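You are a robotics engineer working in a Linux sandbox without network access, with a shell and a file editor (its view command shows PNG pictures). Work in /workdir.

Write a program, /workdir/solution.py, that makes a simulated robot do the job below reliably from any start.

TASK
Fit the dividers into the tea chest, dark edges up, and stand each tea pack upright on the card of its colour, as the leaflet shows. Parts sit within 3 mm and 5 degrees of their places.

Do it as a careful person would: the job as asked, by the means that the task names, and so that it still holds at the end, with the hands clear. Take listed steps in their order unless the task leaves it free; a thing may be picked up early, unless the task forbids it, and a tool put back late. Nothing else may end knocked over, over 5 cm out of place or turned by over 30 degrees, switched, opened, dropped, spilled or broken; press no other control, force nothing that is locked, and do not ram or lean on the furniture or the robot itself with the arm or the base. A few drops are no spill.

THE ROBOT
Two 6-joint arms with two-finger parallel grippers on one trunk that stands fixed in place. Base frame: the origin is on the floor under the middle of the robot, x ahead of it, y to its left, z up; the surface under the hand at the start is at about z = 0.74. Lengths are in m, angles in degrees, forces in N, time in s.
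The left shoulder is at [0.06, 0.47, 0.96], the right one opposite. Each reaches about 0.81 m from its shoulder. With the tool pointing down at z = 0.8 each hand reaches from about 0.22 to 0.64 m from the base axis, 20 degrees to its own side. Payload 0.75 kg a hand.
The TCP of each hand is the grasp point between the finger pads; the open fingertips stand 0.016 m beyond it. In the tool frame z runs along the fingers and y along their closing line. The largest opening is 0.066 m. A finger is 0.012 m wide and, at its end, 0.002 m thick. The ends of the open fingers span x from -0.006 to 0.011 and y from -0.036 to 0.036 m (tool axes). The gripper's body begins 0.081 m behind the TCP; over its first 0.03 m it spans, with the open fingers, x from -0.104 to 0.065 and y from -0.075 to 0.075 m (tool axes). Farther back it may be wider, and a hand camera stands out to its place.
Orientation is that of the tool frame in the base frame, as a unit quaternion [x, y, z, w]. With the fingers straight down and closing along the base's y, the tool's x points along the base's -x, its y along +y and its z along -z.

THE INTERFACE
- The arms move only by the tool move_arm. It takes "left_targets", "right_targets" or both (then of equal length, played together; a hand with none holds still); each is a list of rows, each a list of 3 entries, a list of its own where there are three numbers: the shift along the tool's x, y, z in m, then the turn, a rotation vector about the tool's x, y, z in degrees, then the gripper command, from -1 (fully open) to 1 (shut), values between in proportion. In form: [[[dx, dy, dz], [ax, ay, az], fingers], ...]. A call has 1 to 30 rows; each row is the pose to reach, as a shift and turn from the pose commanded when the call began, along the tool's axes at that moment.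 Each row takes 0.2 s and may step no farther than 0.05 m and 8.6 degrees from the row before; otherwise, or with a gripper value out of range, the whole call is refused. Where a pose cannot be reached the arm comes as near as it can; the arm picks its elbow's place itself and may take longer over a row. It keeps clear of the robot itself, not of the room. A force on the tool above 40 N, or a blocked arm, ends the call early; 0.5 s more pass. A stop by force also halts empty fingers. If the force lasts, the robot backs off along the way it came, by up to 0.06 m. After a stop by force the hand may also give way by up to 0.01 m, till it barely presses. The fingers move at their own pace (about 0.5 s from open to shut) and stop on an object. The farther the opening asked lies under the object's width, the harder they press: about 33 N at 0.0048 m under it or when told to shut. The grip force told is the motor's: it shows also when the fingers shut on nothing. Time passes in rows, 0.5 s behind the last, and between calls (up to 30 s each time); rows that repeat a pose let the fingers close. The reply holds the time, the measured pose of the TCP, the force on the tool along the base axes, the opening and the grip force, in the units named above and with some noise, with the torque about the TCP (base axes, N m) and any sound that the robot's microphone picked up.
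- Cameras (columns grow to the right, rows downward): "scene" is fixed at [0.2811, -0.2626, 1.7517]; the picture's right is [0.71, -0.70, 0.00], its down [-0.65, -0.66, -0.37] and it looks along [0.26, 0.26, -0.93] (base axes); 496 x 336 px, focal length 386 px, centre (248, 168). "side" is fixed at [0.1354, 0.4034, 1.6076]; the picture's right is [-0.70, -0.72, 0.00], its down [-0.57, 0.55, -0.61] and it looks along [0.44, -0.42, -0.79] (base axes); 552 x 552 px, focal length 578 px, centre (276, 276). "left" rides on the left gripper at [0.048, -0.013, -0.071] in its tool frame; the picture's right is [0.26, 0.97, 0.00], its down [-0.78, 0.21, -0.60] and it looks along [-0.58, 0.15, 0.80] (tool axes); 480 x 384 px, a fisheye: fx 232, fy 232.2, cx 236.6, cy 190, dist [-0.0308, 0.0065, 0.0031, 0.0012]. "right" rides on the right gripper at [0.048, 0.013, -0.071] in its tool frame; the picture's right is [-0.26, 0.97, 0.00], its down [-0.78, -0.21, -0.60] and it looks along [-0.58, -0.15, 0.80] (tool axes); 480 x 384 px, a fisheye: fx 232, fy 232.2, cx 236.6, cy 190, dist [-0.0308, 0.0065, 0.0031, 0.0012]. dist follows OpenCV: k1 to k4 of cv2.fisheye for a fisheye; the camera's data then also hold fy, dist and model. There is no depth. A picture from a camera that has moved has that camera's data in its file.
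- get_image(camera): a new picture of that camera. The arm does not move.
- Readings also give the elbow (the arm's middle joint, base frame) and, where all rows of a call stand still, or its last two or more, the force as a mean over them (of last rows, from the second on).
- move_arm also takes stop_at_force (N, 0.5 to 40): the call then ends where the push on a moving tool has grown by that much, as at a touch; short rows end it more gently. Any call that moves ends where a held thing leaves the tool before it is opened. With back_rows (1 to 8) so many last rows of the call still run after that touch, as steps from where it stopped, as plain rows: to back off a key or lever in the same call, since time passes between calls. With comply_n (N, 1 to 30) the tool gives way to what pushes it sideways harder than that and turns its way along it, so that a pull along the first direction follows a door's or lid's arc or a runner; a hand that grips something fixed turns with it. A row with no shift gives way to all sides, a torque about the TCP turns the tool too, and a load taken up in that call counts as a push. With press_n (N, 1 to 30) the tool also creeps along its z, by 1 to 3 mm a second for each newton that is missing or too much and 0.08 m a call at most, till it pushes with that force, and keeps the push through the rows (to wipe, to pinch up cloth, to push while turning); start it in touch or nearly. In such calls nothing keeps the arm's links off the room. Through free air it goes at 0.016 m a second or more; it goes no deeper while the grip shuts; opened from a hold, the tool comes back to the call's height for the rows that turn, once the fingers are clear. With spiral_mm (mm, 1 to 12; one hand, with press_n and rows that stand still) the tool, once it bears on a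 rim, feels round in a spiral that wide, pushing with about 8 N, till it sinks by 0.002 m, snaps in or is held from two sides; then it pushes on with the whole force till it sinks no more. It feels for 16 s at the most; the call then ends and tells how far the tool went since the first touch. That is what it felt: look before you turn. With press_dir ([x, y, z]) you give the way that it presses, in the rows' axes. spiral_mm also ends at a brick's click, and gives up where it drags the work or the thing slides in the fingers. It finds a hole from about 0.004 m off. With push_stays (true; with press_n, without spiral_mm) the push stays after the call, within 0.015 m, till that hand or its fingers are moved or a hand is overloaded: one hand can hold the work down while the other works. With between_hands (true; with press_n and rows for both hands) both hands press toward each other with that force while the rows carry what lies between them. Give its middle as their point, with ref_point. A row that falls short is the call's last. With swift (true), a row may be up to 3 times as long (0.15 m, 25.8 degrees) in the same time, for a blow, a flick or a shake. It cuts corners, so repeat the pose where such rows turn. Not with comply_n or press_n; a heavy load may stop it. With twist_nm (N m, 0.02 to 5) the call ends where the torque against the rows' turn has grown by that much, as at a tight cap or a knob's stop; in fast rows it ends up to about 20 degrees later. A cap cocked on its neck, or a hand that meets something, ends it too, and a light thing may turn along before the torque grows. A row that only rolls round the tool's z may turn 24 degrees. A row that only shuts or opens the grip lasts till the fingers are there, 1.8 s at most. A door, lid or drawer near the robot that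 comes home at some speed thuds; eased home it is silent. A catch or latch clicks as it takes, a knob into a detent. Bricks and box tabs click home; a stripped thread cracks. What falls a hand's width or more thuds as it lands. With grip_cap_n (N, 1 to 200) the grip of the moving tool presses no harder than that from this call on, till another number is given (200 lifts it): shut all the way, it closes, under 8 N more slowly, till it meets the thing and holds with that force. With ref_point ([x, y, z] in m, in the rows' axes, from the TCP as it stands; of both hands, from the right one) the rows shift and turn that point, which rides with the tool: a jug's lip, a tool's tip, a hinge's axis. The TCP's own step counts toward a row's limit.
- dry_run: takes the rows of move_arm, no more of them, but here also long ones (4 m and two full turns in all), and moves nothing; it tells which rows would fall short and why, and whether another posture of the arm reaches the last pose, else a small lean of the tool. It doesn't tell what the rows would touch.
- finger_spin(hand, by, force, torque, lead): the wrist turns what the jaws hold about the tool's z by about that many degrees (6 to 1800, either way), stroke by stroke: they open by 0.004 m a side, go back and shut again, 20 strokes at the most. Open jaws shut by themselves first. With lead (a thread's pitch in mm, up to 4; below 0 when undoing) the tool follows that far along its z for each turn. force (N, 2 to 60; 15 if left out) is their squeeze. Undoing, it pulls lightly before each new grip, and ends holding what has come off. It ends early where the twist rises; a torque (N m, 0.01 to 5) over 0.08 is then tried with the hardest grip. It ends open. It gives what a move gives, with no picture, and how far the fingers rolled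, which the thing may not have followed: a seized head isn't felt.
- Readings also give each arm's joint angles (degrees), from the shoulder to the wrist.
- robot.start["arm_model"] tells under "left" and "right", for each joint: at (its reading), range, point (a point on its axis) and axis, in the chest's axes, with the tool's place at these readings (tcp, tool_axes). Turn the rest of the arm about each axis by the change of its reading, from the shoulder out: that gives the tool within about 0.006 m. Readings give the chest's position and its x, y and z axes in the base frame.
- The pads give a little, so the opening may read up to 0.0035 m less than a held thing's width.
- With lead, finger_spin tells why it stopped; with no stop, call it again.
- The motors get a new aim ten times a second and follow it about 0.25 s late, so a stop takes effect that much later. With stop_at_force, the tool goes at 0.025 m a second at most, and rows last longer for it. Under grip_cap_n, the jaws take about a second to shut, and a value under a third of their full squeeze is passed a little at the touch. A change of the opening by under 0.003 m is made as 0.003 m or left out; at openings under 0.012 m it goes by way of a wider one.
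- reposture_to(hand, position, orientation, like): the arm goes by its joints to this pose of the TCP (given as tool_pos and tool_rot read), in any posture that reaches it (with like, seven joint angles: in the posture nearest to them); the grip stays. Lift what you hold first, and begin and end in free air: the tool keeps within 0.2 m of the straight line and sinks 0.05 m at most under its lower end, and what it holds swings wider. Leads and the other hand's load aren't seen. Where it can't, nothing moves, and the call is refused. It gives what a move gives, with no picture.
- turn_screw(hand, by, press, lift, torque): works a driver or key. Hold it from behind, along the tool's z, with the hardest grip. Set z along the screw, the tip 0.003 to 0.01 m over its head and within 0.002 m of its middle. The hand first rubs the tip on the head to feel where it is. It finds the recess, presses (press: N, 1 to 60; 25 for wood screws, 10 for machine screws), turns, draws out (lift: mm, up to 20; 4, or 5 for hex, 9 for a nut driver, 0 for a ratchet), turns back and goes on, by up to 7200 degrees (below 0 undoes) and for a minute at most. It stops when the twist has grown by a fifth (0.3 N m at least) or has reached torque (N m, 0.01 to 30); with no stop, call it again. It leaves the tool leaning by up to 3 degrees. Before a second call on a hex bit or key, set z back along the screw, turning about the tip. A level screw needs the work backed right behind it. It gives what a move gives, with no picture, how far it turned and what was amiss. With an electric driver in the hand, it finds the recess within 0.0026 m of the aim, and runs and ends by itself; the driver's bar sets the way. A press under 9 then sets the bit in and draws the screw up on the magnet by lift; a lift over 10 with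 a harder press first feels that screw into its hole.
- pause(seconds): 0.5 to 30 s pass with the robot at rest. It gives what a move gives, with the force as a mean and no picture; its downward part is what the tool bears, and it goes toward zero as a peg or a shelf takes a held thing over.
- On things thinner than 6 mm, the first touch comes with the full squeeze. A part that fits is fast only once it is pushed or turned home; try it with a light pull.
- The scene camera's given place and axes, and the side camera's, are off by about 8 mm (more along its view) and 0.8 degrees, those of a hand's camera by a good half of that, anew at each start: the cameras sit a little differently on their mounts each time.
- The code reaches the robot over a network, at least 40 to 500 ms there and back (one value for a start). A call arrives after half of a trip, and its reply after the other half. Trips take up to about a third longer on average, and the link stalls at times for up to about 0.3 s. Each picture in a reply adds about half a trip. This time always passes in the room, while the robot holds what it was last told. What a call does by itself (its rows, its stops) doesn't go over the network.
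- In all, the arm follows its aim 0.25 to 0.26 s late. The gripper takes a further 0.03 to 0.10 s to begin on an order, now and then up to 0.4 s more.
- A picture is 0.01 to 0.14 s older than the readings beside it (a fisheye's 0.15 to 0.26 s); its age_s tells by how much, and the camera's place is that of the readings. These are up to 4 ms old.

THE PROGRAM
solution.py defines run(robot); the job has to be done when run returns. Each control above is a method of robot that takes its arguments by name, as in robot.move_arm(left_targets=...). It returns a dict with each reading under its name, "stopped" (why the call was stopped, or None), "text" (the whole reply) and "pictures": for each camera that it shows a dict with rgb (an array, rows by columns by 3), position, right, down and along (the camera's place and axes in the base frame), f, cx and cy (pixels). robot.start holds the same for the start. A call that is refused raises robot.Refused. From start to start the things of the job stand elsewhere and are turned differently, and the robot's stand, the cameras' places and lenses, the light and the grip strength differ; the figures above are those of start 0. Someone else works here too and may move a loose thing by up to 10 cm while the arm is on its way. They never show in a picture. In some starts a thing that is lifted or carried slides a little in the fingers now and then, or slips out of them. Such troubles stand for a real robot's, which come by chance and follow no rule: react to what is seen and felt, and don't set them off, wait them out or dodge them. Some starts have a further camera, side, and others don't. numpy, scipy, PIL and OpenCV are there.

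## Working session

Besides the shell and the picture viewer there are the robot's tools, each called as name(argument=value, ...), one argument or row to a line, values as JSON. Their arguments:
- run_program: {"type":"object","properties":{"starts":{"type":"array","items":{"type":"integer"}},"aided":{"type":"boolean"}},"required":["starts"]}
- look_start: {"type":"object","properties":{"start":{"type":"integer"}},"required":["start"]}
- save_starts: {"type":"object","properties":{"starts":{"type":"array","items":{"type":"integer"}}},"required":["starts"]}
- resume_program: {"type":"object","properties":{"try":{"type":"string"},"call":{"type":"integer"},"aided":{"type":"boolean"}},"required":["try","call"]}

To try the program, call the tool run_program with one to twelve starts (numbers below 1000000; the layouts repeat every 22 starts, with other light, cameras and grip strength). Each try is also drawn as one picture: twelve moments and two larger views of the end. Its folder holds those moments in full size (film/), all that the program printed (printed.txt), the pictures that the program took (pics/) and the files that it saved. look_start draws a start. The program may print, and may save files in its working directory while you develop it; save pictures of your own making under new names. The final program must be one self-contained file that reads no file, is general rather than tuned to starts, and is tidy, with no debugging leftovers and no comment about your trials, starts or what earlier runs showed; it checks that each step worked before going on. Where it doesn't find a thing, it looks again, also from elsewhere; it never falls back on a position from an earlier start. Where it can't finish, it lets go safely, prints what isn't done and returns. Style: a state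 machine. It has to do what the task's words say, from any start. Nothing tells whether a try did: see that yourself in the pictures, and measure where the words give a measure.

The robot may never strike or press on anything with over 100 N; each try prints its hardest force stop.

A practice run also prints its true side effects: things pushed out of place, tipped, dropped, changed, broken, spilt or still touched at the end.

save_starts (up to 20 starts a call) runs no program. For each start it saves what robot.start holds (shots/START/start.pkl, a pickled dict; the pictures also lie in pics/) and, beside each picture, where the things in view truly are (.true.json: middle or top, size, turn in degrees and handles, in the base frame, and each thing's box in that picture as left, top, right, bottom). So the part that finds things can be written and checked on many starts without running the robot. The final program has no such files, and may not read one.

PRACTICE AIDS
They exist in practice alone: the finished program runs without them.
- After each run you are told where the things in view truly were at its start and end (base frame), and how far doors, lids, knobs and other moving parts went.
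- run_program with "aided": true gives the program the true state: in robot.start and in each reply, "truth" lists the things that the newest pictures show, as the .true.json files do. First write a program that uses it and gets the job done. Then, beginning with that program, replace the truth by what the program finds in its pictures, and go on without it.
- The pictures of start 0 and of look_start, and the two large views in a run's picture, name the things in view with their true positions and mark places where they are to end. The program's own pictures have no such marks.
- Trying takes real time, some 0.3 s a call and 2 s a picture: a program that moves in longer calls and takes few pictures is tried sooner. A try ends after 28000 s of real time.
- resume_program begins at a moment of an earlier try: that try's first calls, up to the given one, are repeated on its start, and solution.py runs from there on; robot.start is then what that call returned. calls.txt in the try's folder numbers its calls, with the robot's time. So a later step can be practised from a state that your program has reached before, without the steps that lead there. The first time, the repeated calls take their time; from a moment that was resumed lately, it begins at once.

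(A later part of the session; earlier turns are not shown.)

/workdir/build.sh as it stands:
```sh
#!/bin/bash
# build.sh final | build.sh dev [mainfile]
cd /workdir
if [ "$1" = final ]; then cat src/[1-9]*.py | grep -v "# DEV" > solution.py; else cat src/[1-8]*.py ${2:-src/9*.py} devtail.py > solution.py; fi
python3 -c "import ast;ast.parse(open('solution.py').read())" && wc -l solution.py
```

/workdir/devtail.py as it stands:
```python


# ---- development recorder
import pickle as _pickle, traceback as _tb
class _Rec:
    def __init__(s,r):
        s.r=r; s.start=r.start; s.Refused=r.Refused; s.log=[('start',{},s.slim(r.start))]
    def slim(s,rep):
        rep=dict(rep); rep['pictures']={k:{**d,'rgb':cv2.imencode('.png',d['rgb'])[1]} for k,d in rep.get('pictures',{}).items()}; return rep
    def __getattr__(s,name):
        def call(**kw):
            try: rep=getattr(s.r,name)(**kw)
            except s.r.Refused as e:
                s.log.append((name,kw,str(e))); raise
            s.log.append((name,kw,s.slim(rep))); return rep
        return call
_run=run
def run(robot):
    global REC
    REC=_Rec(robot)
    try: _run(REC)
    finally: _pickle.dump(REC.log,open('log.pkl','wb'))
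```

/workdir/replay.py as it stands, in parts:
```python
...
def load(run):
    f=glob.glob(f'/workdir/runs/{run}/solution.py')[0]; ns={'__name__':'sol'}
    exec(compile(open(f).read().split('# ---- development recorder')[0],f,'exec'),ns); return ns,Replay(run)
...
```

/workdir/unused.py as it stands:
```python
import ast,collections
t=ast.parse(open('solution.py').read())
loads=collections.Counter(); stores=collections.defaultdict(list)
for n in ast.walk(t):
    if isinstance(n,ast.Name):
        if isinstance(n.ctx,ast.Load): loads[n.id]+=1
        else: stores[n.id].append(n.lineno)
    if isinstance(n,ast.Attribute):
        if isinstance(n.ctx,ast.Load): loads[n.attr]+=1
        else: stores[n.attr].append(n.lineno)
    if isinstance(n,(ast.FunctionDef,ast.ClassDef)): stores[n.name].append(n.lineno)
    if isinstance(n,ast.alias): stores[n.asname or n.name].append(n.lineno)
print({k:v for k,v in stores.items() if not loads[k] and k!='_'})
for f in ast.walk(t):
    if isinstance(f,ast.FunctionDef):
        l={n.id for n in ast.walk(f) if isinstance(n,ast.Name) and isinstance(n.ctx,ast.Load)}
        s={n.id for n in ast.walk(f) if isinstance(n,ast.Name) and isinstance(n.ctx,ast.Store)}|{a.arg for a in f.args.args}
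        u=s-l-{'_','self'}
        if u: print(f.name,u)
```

```bash
cd /workdir && python3 ends.py 043; cat src/20_vision.py
```

```text
runs/043_start108 4 [0.6 0.8 1.  1.3 0.4 0.5 1.  0.6] {np.float64(792.0)}
runs/043_start110 4 [0.8 0.8 0.8 0.8 0.3 0.9 0.9 0.3] {np.float64(792.0)}
runs/043_start111 4 [0.5 0.5 0.5 1.9 0.9 0.7 1.7 0.4] {np.float64(792.0)}
runs/043_start112 4 [0.3 0.6 0.9 2.3 1.3 0.4 0.4 1.4] {np.float64(792.0)}
runs/043_start113 4 [0.9 1.4 0.8 0.7 1.3 0.4 0.8 0.5] {np.float64(792.0)}
runs/043_start114 4 [2.  0.4 1.3 0.7 2.2 0.6 0.9 1.2] {np.float64(792.0)}
runs/043_start115 4 [0.8 0.8 1.3 0.7 0.4 1.  0.7 0.9] {np.float64(792.0)}
runs/043_start116 4 [1.3 1.6 0.4 1.7 0.5 0.6 0.9 0.4] {np.float64(792.0)}
runs/043_start117 4 [0.1 0.7 0.5 1.1 0.7 1.6 0.3 0.5] {np.float64(792.0)}
runs/043_start118 4 [0.9 1.  0.6 0.9 0.2 1.1 1.9 0.7] {np.float64(792.0)}
runs/043_start119 4 [0.7 0.6 1.5 0.5 0.3 1.  1.6 1.9] {np.float64(792.0)}
runs/043_start120 4 [2.2 0.2 1.  1.  0.9 0.9 1.7 1.7] {np.float64(792.0)}
mean
[[-0.   0.2 -0.1 -0.6 -0.1  0.4 -0.3 -0. ]
 [-0.5  0.1  0.   0.1 -0.4 -0.2  0.3  0.1]]
sd
[[0.7 0.5 0.7 0.5 0.4 0.7 0.9 0.8]
 [0.7 0.7 0.6 0.9 0.8 0.3 0.7 0.7]]


# ---------------------------------------------------------------- pictures

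TABLE = 0.74
BENCH = (0.20, 0.80, -0.58, 0.58)
HUES = {"red": (0, 9), "orange": (24, 8), "yellow": (50, 11), "green": (125, 35),
        "blue": (218, 22), "purple": (283, 25)}


def ramp(value, low, high):
    return np.clip((value - low) / (high - low), 0.0, 1.0)


def likeness(rgb, colour, faded=False):
    """How much white-balanced pixels look like the named colour, from 0 to 1; faded allows for glare and shade."""
    hsv = cv2.cvtColor(np.ascontiguousarray(rgb, np.float32), cv2.COLOR_RGB2HSV)
    hue, saturation, value = hsv[..., 0], hsv[..., 1], hsv[..., 2]
    if colour == "white":
        return ramp(saturation, 0.28, 0.18) * ramp(value, 170, 225)
    if colour == "black":
        return ramp(saturation * value, 24, 12) * ramp(value, 125, 95)
    if colour == "table":
        return ramp(saturation, 0.2, 0.12) * ramp(value, 60, 100)
    if colour == "wood":
        return ramp(abs(hue - 36), 11, 7) * ramp(saturation, 0.28, 0.37) * ramp(value, 30, 60)
    if colour == "brown":
        return ramp(abs(wrapped(hue - 20)), 28, 20) * ramp(saturation, 0.1, 0.2)
    if colour == "cool":
        return ramp(abs(hue - 200), 115, 100) * ramp(saturation, 0.25, 0.4) * ramp(value, 40, 70)
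    middle, spread = HUES[colour]
    least = {"red": 0.4, "orange": 0.4, "yellow": 0.22 - 0.17 * ramp(value, 240, 252)}.get(colour, 0.22)
    if faded:
        least, spread, value = least * (0.9 - 0.6 * ramp(value, 160, 220)), 1.2 * spread, 3 * value
    return (ramp(abs(wrapped(hue - middle)), 1.5 * spread, 0.8 * spread)
            * ramp(saturation, least, least + 0.12) * ramp(saturation * value, 15, 35))


class View:
    """One picture with its lens, its place, and the part of it that is free of the fingers."""

    def __init__(self, picture, place=None, balance=None):
        self.rgb = cv2.GaussianBlur(picture["rgb"].astype(np.float32), (0, 0), 0.6)
        self.focal = np.array([picture["f"], picture.get("fy", picture["f"])])
        self.centre = np.array([picture["cx"], picture["cy"]])
        self.distortion = picture.get("dist")
        self.place = self.told_place(picture) if place is None else place
        self.free = np.zeros(self.rgb.shape[:2], np.uint8)
        self.free[2:-2, 2:-2] = 1
        if self.distortion is not None:
            rows, columns = np.indices(self.free.shape)
            self.free[np.hypot(columns - self.centre[0], rows - self.centre[1]) > 234] = 0
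        self.balance = self.table_balance() if balance is None else balance
        self.rgb *= 1 + (self.balance - 1) * ramp(self.rgb[..., 1:2], 254, 235)

    @staticmethod
    def told_place(picture):
        return pose(orthonormal([picture["right"], picture["down"], picture["along"]]), picture["position"])

    def pixels(self, points, frame=np.eye(4)):
        """Where points, given in frame, lie in the picture."""
        seen = carry(inverse(self.place) @ frame, points)
        if self.distortion is None:
            return seen[..., :2] / seen[..., 2:] * self.focal + self.centre
        radius = np.hypot(seen[..., :1], seen[..., 1:2]) + 1e-12
        angle = np.minimum(np.arctan2(radius, seen[..., 2:]), 1.7)
        stretch = np.polyval([*self.distortion[::-1], 1.0], angle ** 2)
        return seen[..., :2] * (angle * stretch / radius) * self.focal + self.centre

    @staticmethod
    def sample(image, pixels):
        return cv2.remap(image, pixels.astype(np.float32), None, cv2.INTER_LINEAR)

    def table_balance(self):
        """Gains that turn the table, which is the largest light area, to a neutral and light grey."""
        pixels = self.pixels(grid((0.21, 0.6, -0.5, 0.5), TABLE, 5 * MM))
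        colours = self.sample(self.rgb, pixels)[self.sample(self.free, pixels) > 0]
        colours = colours[(colours[:, 1] > 0.75 * np.percentile(colours[:, 1], 80)) & (colours.max(1) < 252)] + 0.1
        if len(colours) < 20:
            return np.ones(3, np.float32)
        return np.median(colours.mean(1, keepdims=True) / colours, axis=0) * max(1.0, 160 / np.median(colours.mean(1)))

    def cover(self, corners, frame, margin=3):
        """Rule out the pixels of a convex body."""
        corners = np.asarray(corners, float)
        share = np.linspace(0, 1, 9)[:, None, None, None]
        points = (corners[:, None] * share + corners[None] * (1 - share)).reshape(-1, 3)
        outline = cv2.convexHull(np.round(self.pixels(points, frame)).astype(np.int32))
        cv2.fillConvexPoly(self.free, outline, 0)
        cv2.polylines(self.free, [outline], True, 0, 2 * margin)


def grid(area, height, step):
    x, y = np.meshgrid(np.arange(area[0] + step / 2, area[1], step),
                       np.arange(area[2] + step / 2, area[3], step), indexing="ij")
    return np.stack([x, y, np.full_like(x, height)], axis=-1)


def around(point, reach):
    return point[0] - reach, point[0] + reach, point[1] - reach, point[1] + reach


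def search(view, layers, level, area, headings):
    """Slide a pattern of coloured layers (colour, weight, points) over an area.

    Returns the best pose and its score; a perfect match scores the sum of the positive weights.
    """
    step = 3 * MM
    half = int(max(np.linalg.norm(points[:, :2], axis=1).max() for *_, points in layers) / step) + 2
    wide = np.add(area, np.array([-1, 1, -1, 1]) * half * step)
    maps = []
    for colour, weight, points in layers:
        cells = grid(wide, level + points[0, 2], step)
        pixels = view.pixels(cells)
        seen = view.sample(likeness(view.rgb, colour), pixels)
        seen = cv2.morphologyEx(seen, cv2.MORPH_CLOSE, np.ones((3, 3)))
        maps.append(weight * np.where(view.sample(view.free, pixels) > 0, seen, 0.4).astype(np.float32))
    best = None, -np.inf
    for angle in headings:
        total = 0.0
        for (*_, points), values in zip(layers, maps):
            kernel = np.zeros((2 * half + 1, 2 * half + 1), np.float32)
            spots = np.round(carry(turn("z", angle), points)[:, :2] / step).astype(int) + half
            np.add.at(kernel, tuple(spots.T), 1.0 / len(spots))
            total = total + cv2.filter2D(values, -1, kernel)[half:-half, half:-half]
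        row, column = np.unravel_index(total.argmax(), total.shape)
        if total[row, column] > best[1]:
            best = shift(*cells[row + half, column + half, :2], level) @ turn("z", angle), total[row, column]
    return best


# ---------------------------------------------------------------- fitting outlines

class Shape:
    """Edges to look for, and the boxes that can hide them. Measures are given in mm."""

    def __init__(self):
        self.points, self.along, self.inward = np.zeros((3, 0, 3))
        self.kinds = np.zeros(0, object)
        self.boxes = []

    def line(self, start, end, inward, kind, spacing=4.0):
        start, end = np.array(start, float), np.array(end, float)
        count = max(2, int(np.linalg.norm(end - start) / spacing + 0.123))
        points = start + (end - start) * ((np.arange(count) + 0.7) / (count + 0.4))[:, None]
        self.points = np.vstack([self.points, points * MM])
        self.along = np.vstack([self.along, np.tile(unit(end - start), (count, 1))])
        self.inward = np.vstack([self.inward, np.tile(unit(np.array(inward, float)), (count, 1))])
        self.kinds = np.append(self.kinds, [kind] * count)

    def rectangle(self, x0, x1, y0, y1, z, kind, sides="xXyY", spacing=4.0):
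        lines = {"x": ((x0, y0, z), (x0, y1, z), (x1 - x0, 0, 0)), "X": ((x1, y0, z), (x1, y1, z), (x0 - x1, 0, 0)),
                 "y": ((x0, y0, z), (x1, y0, z), (0, y1 - y0, 0)), "Y": ((x0, y1, z), (x1, y1, z), (0, y0 - y1, 0))}
        for side in sides:
            self.line(*lines[side], kind, spacing)

    def box(self, corner, opposite, eye=None, outline=None, crease=None, spacing=4.0):
        """A solid box; with eye, also its outline and its inner creases as seen from there."""
        low, high = np.minimum(corner, opposite) * 1.0, np.maximum(corner, opposite) * 1.0
        self.boxes.append((np.eye(4), low * MM, high * MM))
        if eye is None:
            return
        for axis in range(3):
            across = [(axis + 1) % 3, (axis + 2) % 3]
            for signs in np.array([(-1, -1), (-1, 1), (1, -1), (1, 1)]):
                start, end, inward = low.copy(), high.copy(), np.zeros(3)
                start[across] = end[across] = np.where(signs > 0, high[across], low[across])
                inward[across] = -signs
                facing = unit(eye / MM - (start + end) / 2)[across] * signs
                if facing.min() < 0 < facing.max() and outline:
                    self.line(start, end, inward, outline, spacing)
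                elif facing.min() > 0.06 and crease:
                    self.line(start, end, inward, crease, spacing)

    def add(self, other, frame, edges=True):
        self.boxes += [(frame @ inner, low, high) for inner, low, high in other.boxes]
        if edges:
            self.points = np.vstack([self.points, carry(frame, other.points)])
            self.along = np.vstack([self.along, other.along @ frame[:3, :3].T])
            self.inward = np.vstack([self.inward, other.inward @ frame[:3, :3].T])
            self.kinds = np.append(self.kinds, other.kinds)
        return self

    def distance(self, points):
        """Roughly how far each point is from the boxes; inside, it is below zero."""
        least = np.inf
        for frame, low, high in self.boxes:
            local = carry(inverse(frame), points)
            least = np.minimum(least, np.maximum(low - local, local - high).max(-1))
        return least

    def visible(self, eye):
        shown = np.ones(len(self.points), bool)
        for frame, low, high in self.boxes:
            origin = carry(inverse(frame), eye)
            rays = carry(inverse(frame), self.points) - origin + 1e-12
            first, second = (low + 0.1 * MM - origin) / rays, (high - 0.1 * MM - origin) / rays
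            enter, leave = np.minimum(first, second).max(1), np.maximum(first, second).min(1)
            shown &= ~((enter < leave) & (enter < 1) & (leave > 0))
        return shown


def plausible(kind, inner, outer):
    """How well the colours on the two sides of a step suit this kind of edge, from 0 to 1."""
    lighter = np.log((inner.max(-1) + 15) / (outer.max(-1) + 15))
    if kind == "light":
        return ramp(lighter, 0.0, 0.12)
    if kind == "dark":
        return ramp(-lighter, 0.0, 0.12)
    if kind == "finger":
        return ramp(-lighter, 0.1, 0.4) * ramp(inner.max(-1), 130, 90) * ramp(outer.max(-1), 50, 90)
    if kind in ("strip", "strip end"):
        outside = ramp((outer - inner) @ np.array([0.5, 0.5, -0.8]), 2, 10)
        if kind == "strip end":
            outside = np.maximum(outside, likeness(outer, "cool"))
        return outside * (1 - 0.7 * likeness(inner, "wood")) * (1 - likeness(inner, "cool"))
    if kind == "far strip":
        return likeness(inner, "brown") * ramp((inner - outer)[..., 0], 4, 14)
    if kind == "wood":
        return 0.35 + 0.65 * likeness(inner, "wood")
    if kind == "card":
        return np.maximum(ramp(lighter, 0.0, 0.12), likeness(outer, "brown") - 0.7 * likeness(inner, "brown"))
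    if kind == "tray":
        return likeness(inner, "brown") * likeness(outer, "table")
    colour, *crease = kind.split()
    if colour == "white":
        inside, outside = (ramp(np.ptp(rgb, axis=-1) / (rgb.max(-1) + 1), 0.42, 0.3) * ramp(rgb.max(-1), 55, 85)
                           for rgb in (inner, outer))
        return inside * (outside if crease else 0.6 + 0.4 * ramp(lighter, 0.0, 0.12))
    inside, outside = (np.maximum(likeness(rgb, colour), 0.7 * likeness(rgb, colour, faded=True))
                       for rgb in (inner, outer))
    return np.maximum(inside * (outside if crease else 1 - 0.5 * outside), 0.28)


class Steps:
    """The colour steps that lie across a shape's edges in a picture, near where a pose puts them."""

    PITCH = 0.5

    def __init__(self, view, shape, frame, root, least_reach):
        shown = shape.visible(carry(inverse(frame), view.place[:3, 3]))
        shown &= view.sample(view.free, view.pixels(shape.points, frame)[None])[0] > 0
        self.count = int(shown.sum())
        if self.count < 8:
            return
        self.points, self.kinds = shape.points[shown], shape.kinds[shown]
        self.spots = view.pixels(self.points, frame)
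        slope = np.stack([view.pixels(self.points + 1e-5 * axis, frame) - self.spots for axis in np.eye(3)], 1) / 1e-5
        tangent = unit(np.einsum("ni,nij->nj", shape.along[shown], slope))
        normal = tangent[:, ::-1] * (-1, 1)
        self.normal = normal * np.sign(np.einsum("ni,nij,nj->n", shape.inward[shown], slope, normal))[:, None]
        push = np.einsum("nij,nj->ni", slope, self.normal)
        self.effect = np.hstack([push, np.cross(self.points, push)]) @ root
        self.spread = np.linalg.norm(self.effect, axis=1)
        self.reach = int(np.clip(3 * np.percentile(self.spread, 90), 5, 60)) if least_reach is None else least_reach
        offsets = np.arange(-self.reach - 2, self.reach + 2.1, self.PITCH)
        track = self.spots[:, None] + offsets[:, None] * self.normal[:, None]
        colours = sum(view.sample(view.rgb, track + side * tangent[:, None]) for side in (-1, 0, 1)) / 3
        free = view.sample(view.free, track) > 0
        change = np.linalg.norm(colours[:, 4:] - colours[:, :-4] + colours[:, 3:-1] - colours[:, 1:-3], axis=-1)
        before, here, after = change[:, 1:-3], change[:, 2:-2], change[:, 3:-1]
        self.offsets = offsets[4:-4] + self.PITCH * np.clip(
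            0.5 * (before - after) / np.minimum(before - 2 * here + after, -1e-6), -0.5, 0.5)
        contrast = here * np.clip(70 / (colours[:, 4:-4].max(-1) + 1), 1, 2)
        self.weights = ramp(contrast, 6, 40) ** 0.5 * ((here > before) & (here >= after) & free[:, 8:] & free[:, :-8])
        for kind in set(self.kinds):
            rows = self.kinds == kind
            sides = colours[rows, 7:-1], colours[rows, 1:-7]
            suits = plausible(kind, *sides)
            if kind == "far strip":  # blur can merge a divider's dark strip with the 1 mm of wood around it
                sharp = plausible("strip", *sides)
                self.offsets[rows] += (suits >= sharp) * (shape.inward[shown] * push).sum(1)[rows, None] * MM
                suits = np.maximum(suits, sharp)
            self.weights[rows] *= suits

    def best_guess(self):
        """The change of pose, in units of its doubt, that explains the most steps."""
        random = np.random.default_rng(0)
        leaders, scale = np.zeros((1, 6)), 1.2
        for draws in (4000, 2000, 1500, 1000, 1000):
            width = max(0.8, 0.25 * scale * np.median(self.spread)) / self.PITCH
            span = np.arange(-int(2 * width), int(2 * width) + 1)
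            table = grey_dilation(self.weights, structure=-(span[None] / (2 * width)) ** 2, mode="constant")
            table[:, [0, -1]] = 0
            guesses = leaders[random.integers(len(leaders), size=draws)] + scale * random.normal(size=(draws, 6))
            guesses = np.vstack([leaders, guesses])
            cells = np.round((guesses @ self.effect.T + self.reach) / self.PITCH).astype(int)
            score = table[np.arange(self.count), np.clip(cells, 0, table.shape[1] - 1)].mean(1)
            leaders = guesses[np.argsort(0.003 * (guesses ** 2).sum(1) - score)[:30]]
            scale *= 0.45
        return leaders[0]

    def nearest(self, width):
        """For each point the offset of the likeliest step close by, and the trust in it."""
        trust = self.weights / (1 + (self.offsets / width) ** 2) ** 2
        choice = np.arange(self.count), trust.argmax(1)
        return self.offsets[choice], trust[choice]


class Fit:
    """A shape's pose in a picture: frame, its covariance, and the share of the edges that were found."""

    def __init__(self, view, outline, frame, covariance):
        self.frame, self.covariance, self.quality, self.count, self.found = frame, covariance, 0.0, 0, 0
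        root = np.linalg.cholesky(covariance + 1e-12 * np.eye(6))
        change = np.zeros(6)
        for share, width in ((1, None), (0.3, None), (1, 3.0), (1, 2.0), (1, 1.5), (1, 1.2), (1, 1.2)):
            if width is None or width > 2:
                shape = outline(carry(inverse(self.frame), view.place[:3, 3]))
            steps = Steps(view, shape, self.frame, share * root, width and 4)
            if steps.count < 8:
                return
            if width is None:
                change = change + share * steps.best_guess()
            else:
                offsets, trust = steps.nearest(width)
                information = steps.effect.T @ (steps.effect * trust[:, None]) + np.eye(6)
                change = change + np.linalg.solve(information, steps.effect.T @ (offsets * trust) - change)
            self.frame = frame @ from_vector(root @ change)
        self.covariance = root @ np.linalg.inv(information) @ root.T
        self.count, self.found = steps.count, (trust > 0.2).sum()
        self.quality = self.found / np.hypot(self.count, 50)
        self.steps = steps  # DEV
```

```bash
cd /workdir && ls start0/pics runs/043_start117 runs/043_start117/film; python3 - <<'EOF'
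import pickle
L=pickle.load(open('runs/043_start117/log.pkl','rb'))
for n,k,r in L:
    if isinstance(r,dict) and r.get('truth'):
        for t in r['truth']: print(t)
        break
EOF
```

```text
runs/043_start117:
calls.txt
film
film.png
log.pkl
pics
printed.txt
solution.py

runs/043_start117/film:
00_0s.png
01_18s.png
02_57s.png
03_84s.png
04_126s.png
05_162s.png
06_233s.png
07_299s.png
08_420s.png
09_520s.png
10_675s.png
11_713s.png

start0/pics:
000_left.json
000_left.png
000_right.json
000_right.png
000_scene.json
000_scene.png
000_side.json
000_side.png
{'name': 'long divider', 'centre': [0.696, 0.295, 0.773], 'size': [0.191, 0.008, 0.046], 'yaw': -100.0, 'tilt': 0, 'foot_top_z': [0.75, 0.796]}
{'name': 'short divider', 'centre': [0.518, 0.327, 0.773], 'size': [0.155, 0.008, 0.046], 'yaw': -100.0, 'tilt': 0, 'foot_top_z': [0.75, 0.796]}
{'name': 'short divider', 'centre': [0.578, 0.317, 0.773], 'size': [0.155, 0.008, 0.046], 'yaw': -100.0, 'tilt': 0, 'foot_top_z': [0.75, 0.796]}
{'name': 'short divider', 'centre': [0.637, 0.306, 0.773], 'size': [0.155, 0.008, 0.046], 'yaw': -100.0, 'tilt': 0, 'foot_top_z': [0.75, 0.796]}
{'name': 'black tea pack', 'centre': [0.507, -0.354, 0.785], 'size': [0.035, 0.065, 0.082], 'yaw': -99.0, 'tilt': 0, 'foot_top_z': [0.744, 0.826]}
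{'name': 'blue tea pack', 'centre': [0.436, -0.174, 0.785], 'size': [0.035, 0.065, 0.082], 'yaw': -103.0, 'tilt': 0, 'foot_top_z': [0.744, 0.826]}
{'name': 'green tea pack', 'centre': [0.622, -0.291, 0.785], 'size': [0.035, 0.065, 0.082], 'yaw': -103.0, 'tilt': 0, 'foot_top_z': [0.744, 0.826]}
{'name': 'yellow tea pack', 'centre': [0.407, -0.335, 0.785], 'size': [0.035, 0.065, 0.082], 'yaw': -100.0, 'tilt': 0, 'foot_top_z': [0.744, 0.826]}
{'name': 'red tea pack', 'centre': [0.537, -0.192, 0.785], 'size': [0.035, 0.065, 0.082], 'yaw': -102.0, 'tilt': 0, 'foot_top_z': [0.744, 0.826]}
{'name': 'orange tea pack', 'centre': [0.637, -0.21, 0.785], 'size': [0.035, 0.065, 0.082], 'yaw': -101.0, 'tilt': 0, 'foot_top_z': [0.744, 0.826]}
{'name': 'purple tea pack', 'centre': [0.422, -0.255, 0.785], 'size': [0.035, 0.065, 0.082], 'yaw': -98.0, 'tilt': 0, 'foot_top_z': [0.744, 0.826]}
{'name': 'white tea pack', 'centre': [0.496, -0.276, 0.785], 'size': [0.035, 0.065, 0.082], 'yaw': 18.0, 'tilt': 0, 'foot_top_z': [0.744, 0.826]}
{'name': 'tea chest', 'centre': [0.53, 0.025, 0.77], 'size': [0.208, 0.172, 0.06], 'yaw': -100.0, 'tilt': 0, 'foot_top_z': [0.74, 0.8]}
{'name': 'tea tray', 'centre': [0.522, -0.273, 0.746], 'size': [0.27, 0.335, 0.012], 'yaw': -100.0, 'tilt': 0, 'foot_top_z': [0.74, 0.752]}
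{'name': 'divider holder', 'centre': [0.607, 0.311, 0.753], 'size': [0.12, 0.22, 0.018], 'yaw': -100.0, 'tilt': 0, 'foot_top_z': [0.744, 0.762]}
{'name': 'divider tray', 'centre': [0.627, 0.308, 0.746], 'size': [0.27, 0.335, 0.012], 'yaw': -100.0, 'tilt': 0, 'foot_top_z': [0.74, 0.752]}
```

View /workdir/runs/043_start117/film.png

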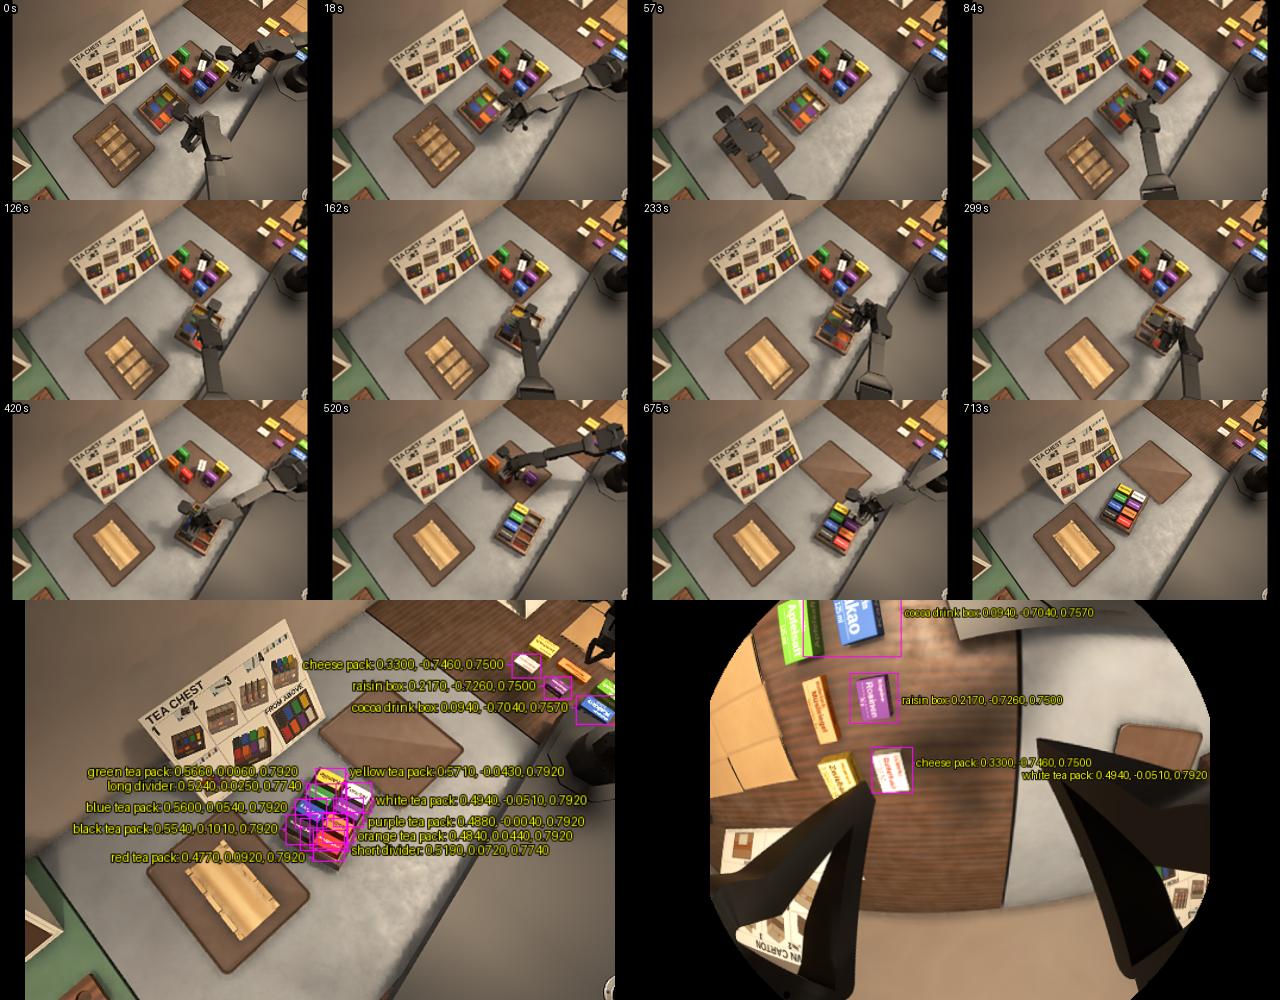

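```bash
cd /workdir && ls runs/043_start117/pics | head -40 | tr '\n' ' '; ls v | head -80 | tr '\n' ' '; python3 - <<'EOF'
from PIL import Image
im=Image.open('start0/pics/000_side.png'); print(im.size)
import glob
fs=sorted(glob.glob('shots/*/pics/*side.png'))[:3]; print(fs)
EOF
```

```text
000_left.json 000_left.png 000_right.json 000_right.png 000_scene.json 000_scene.png 000_side.json 000_side.png 004_scene.json 004_scene.png 008_right.json 008_right.png 010_right.json 010_right.png 013_right.json 013_right.png 015_right.json 015_right.png 018_right.json 018_right.png 020_right.json 020_right.png 023_right.json 023_right.png 029_left.json 029_left.png 031_left.json 031_left.png 034_left.json 034_left.png 036_left.json 036_left.png 039_left.json 039_left.png 041_left.json 041_left.png 044_left.json 044_left.png 047_left.json 047_left.png a.png b.png m.png m0.png m1.png (552, 552)
['shots/0/pics/000_side.png', 'shots/1/pics/000_side.png', 'shots/10/pics/000_side.png']
```

```bash
cd /workdir && python3 - <<'EOF'
from PIL import Image
import glob
fs=sorted(glob.glob('runs/043_start117/pics/*.png'))
print(fs[-3:])
a=Image.open(fs[-1]).resize((1200,960),Image.LANCZOS); a.save('v/a.png')
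EOF
```

```text
['runs/043_start117/pics/478_right.png', 'runs/043_start117/pics/482_left.png', 'runs/043_start117/pics/488_left.png']
```

View /workdir/v/a.png

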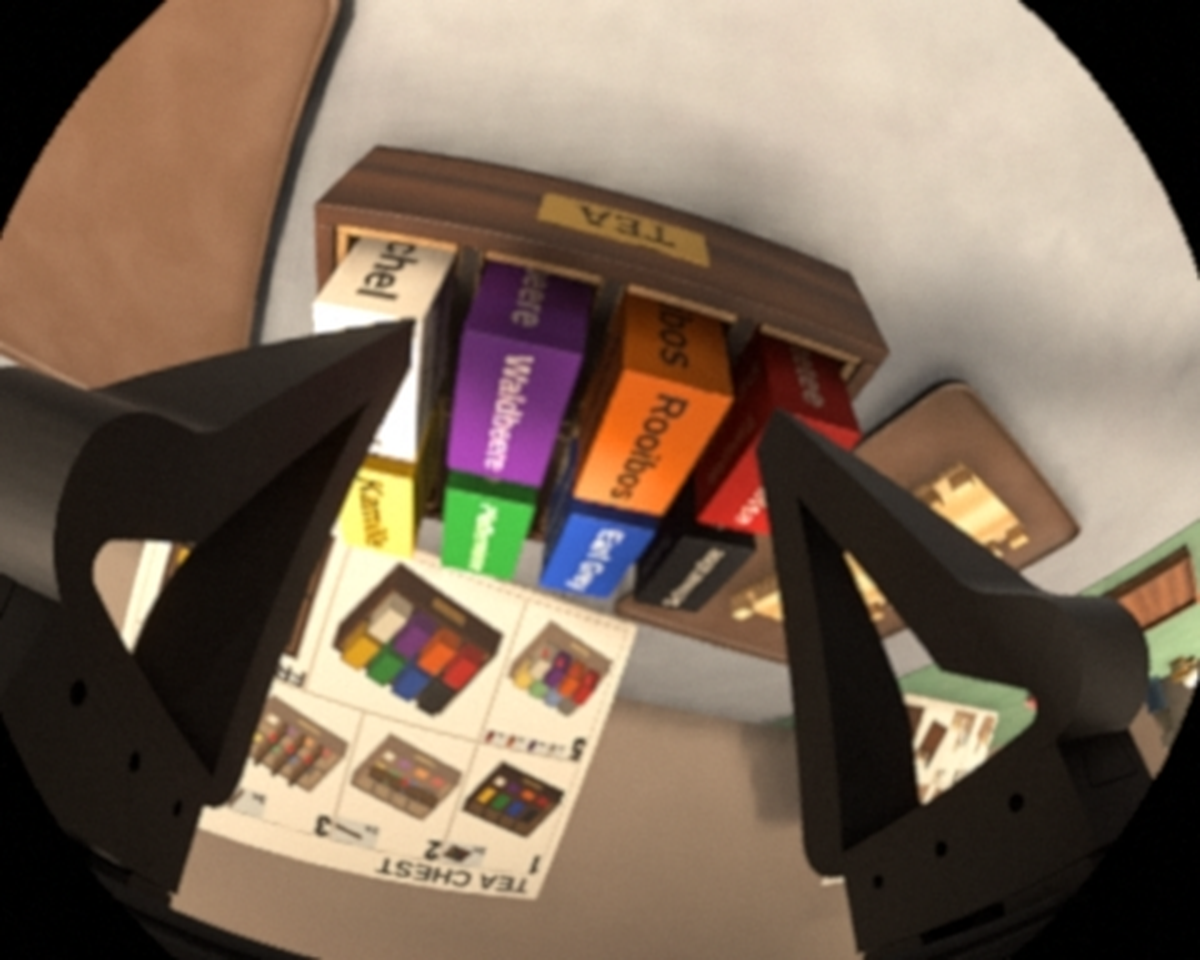

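```bash
cd /workdir && ./build.sh final && python3 unused.py; awk 'length>120' solution.py | wc -l; grep -n "DEV\|truth\|open(\|pickle\|print(" solution.py; python3 -m pyflakes solution.py 2>&1 | head; cp solution.py final_v2.py
```

```text
1837 solution.py
{}
holder_shape {'eye'}
tray_shape {'eye'}
0
1561:                print(f"{state.__name__}: {setback}")
1831:                print(f"Not done: the {part.name} is not in its place.")
1833:            print(f"Not done: the {thing.name} is not back where it stood.")
python3.13: No module named pyflakes
```

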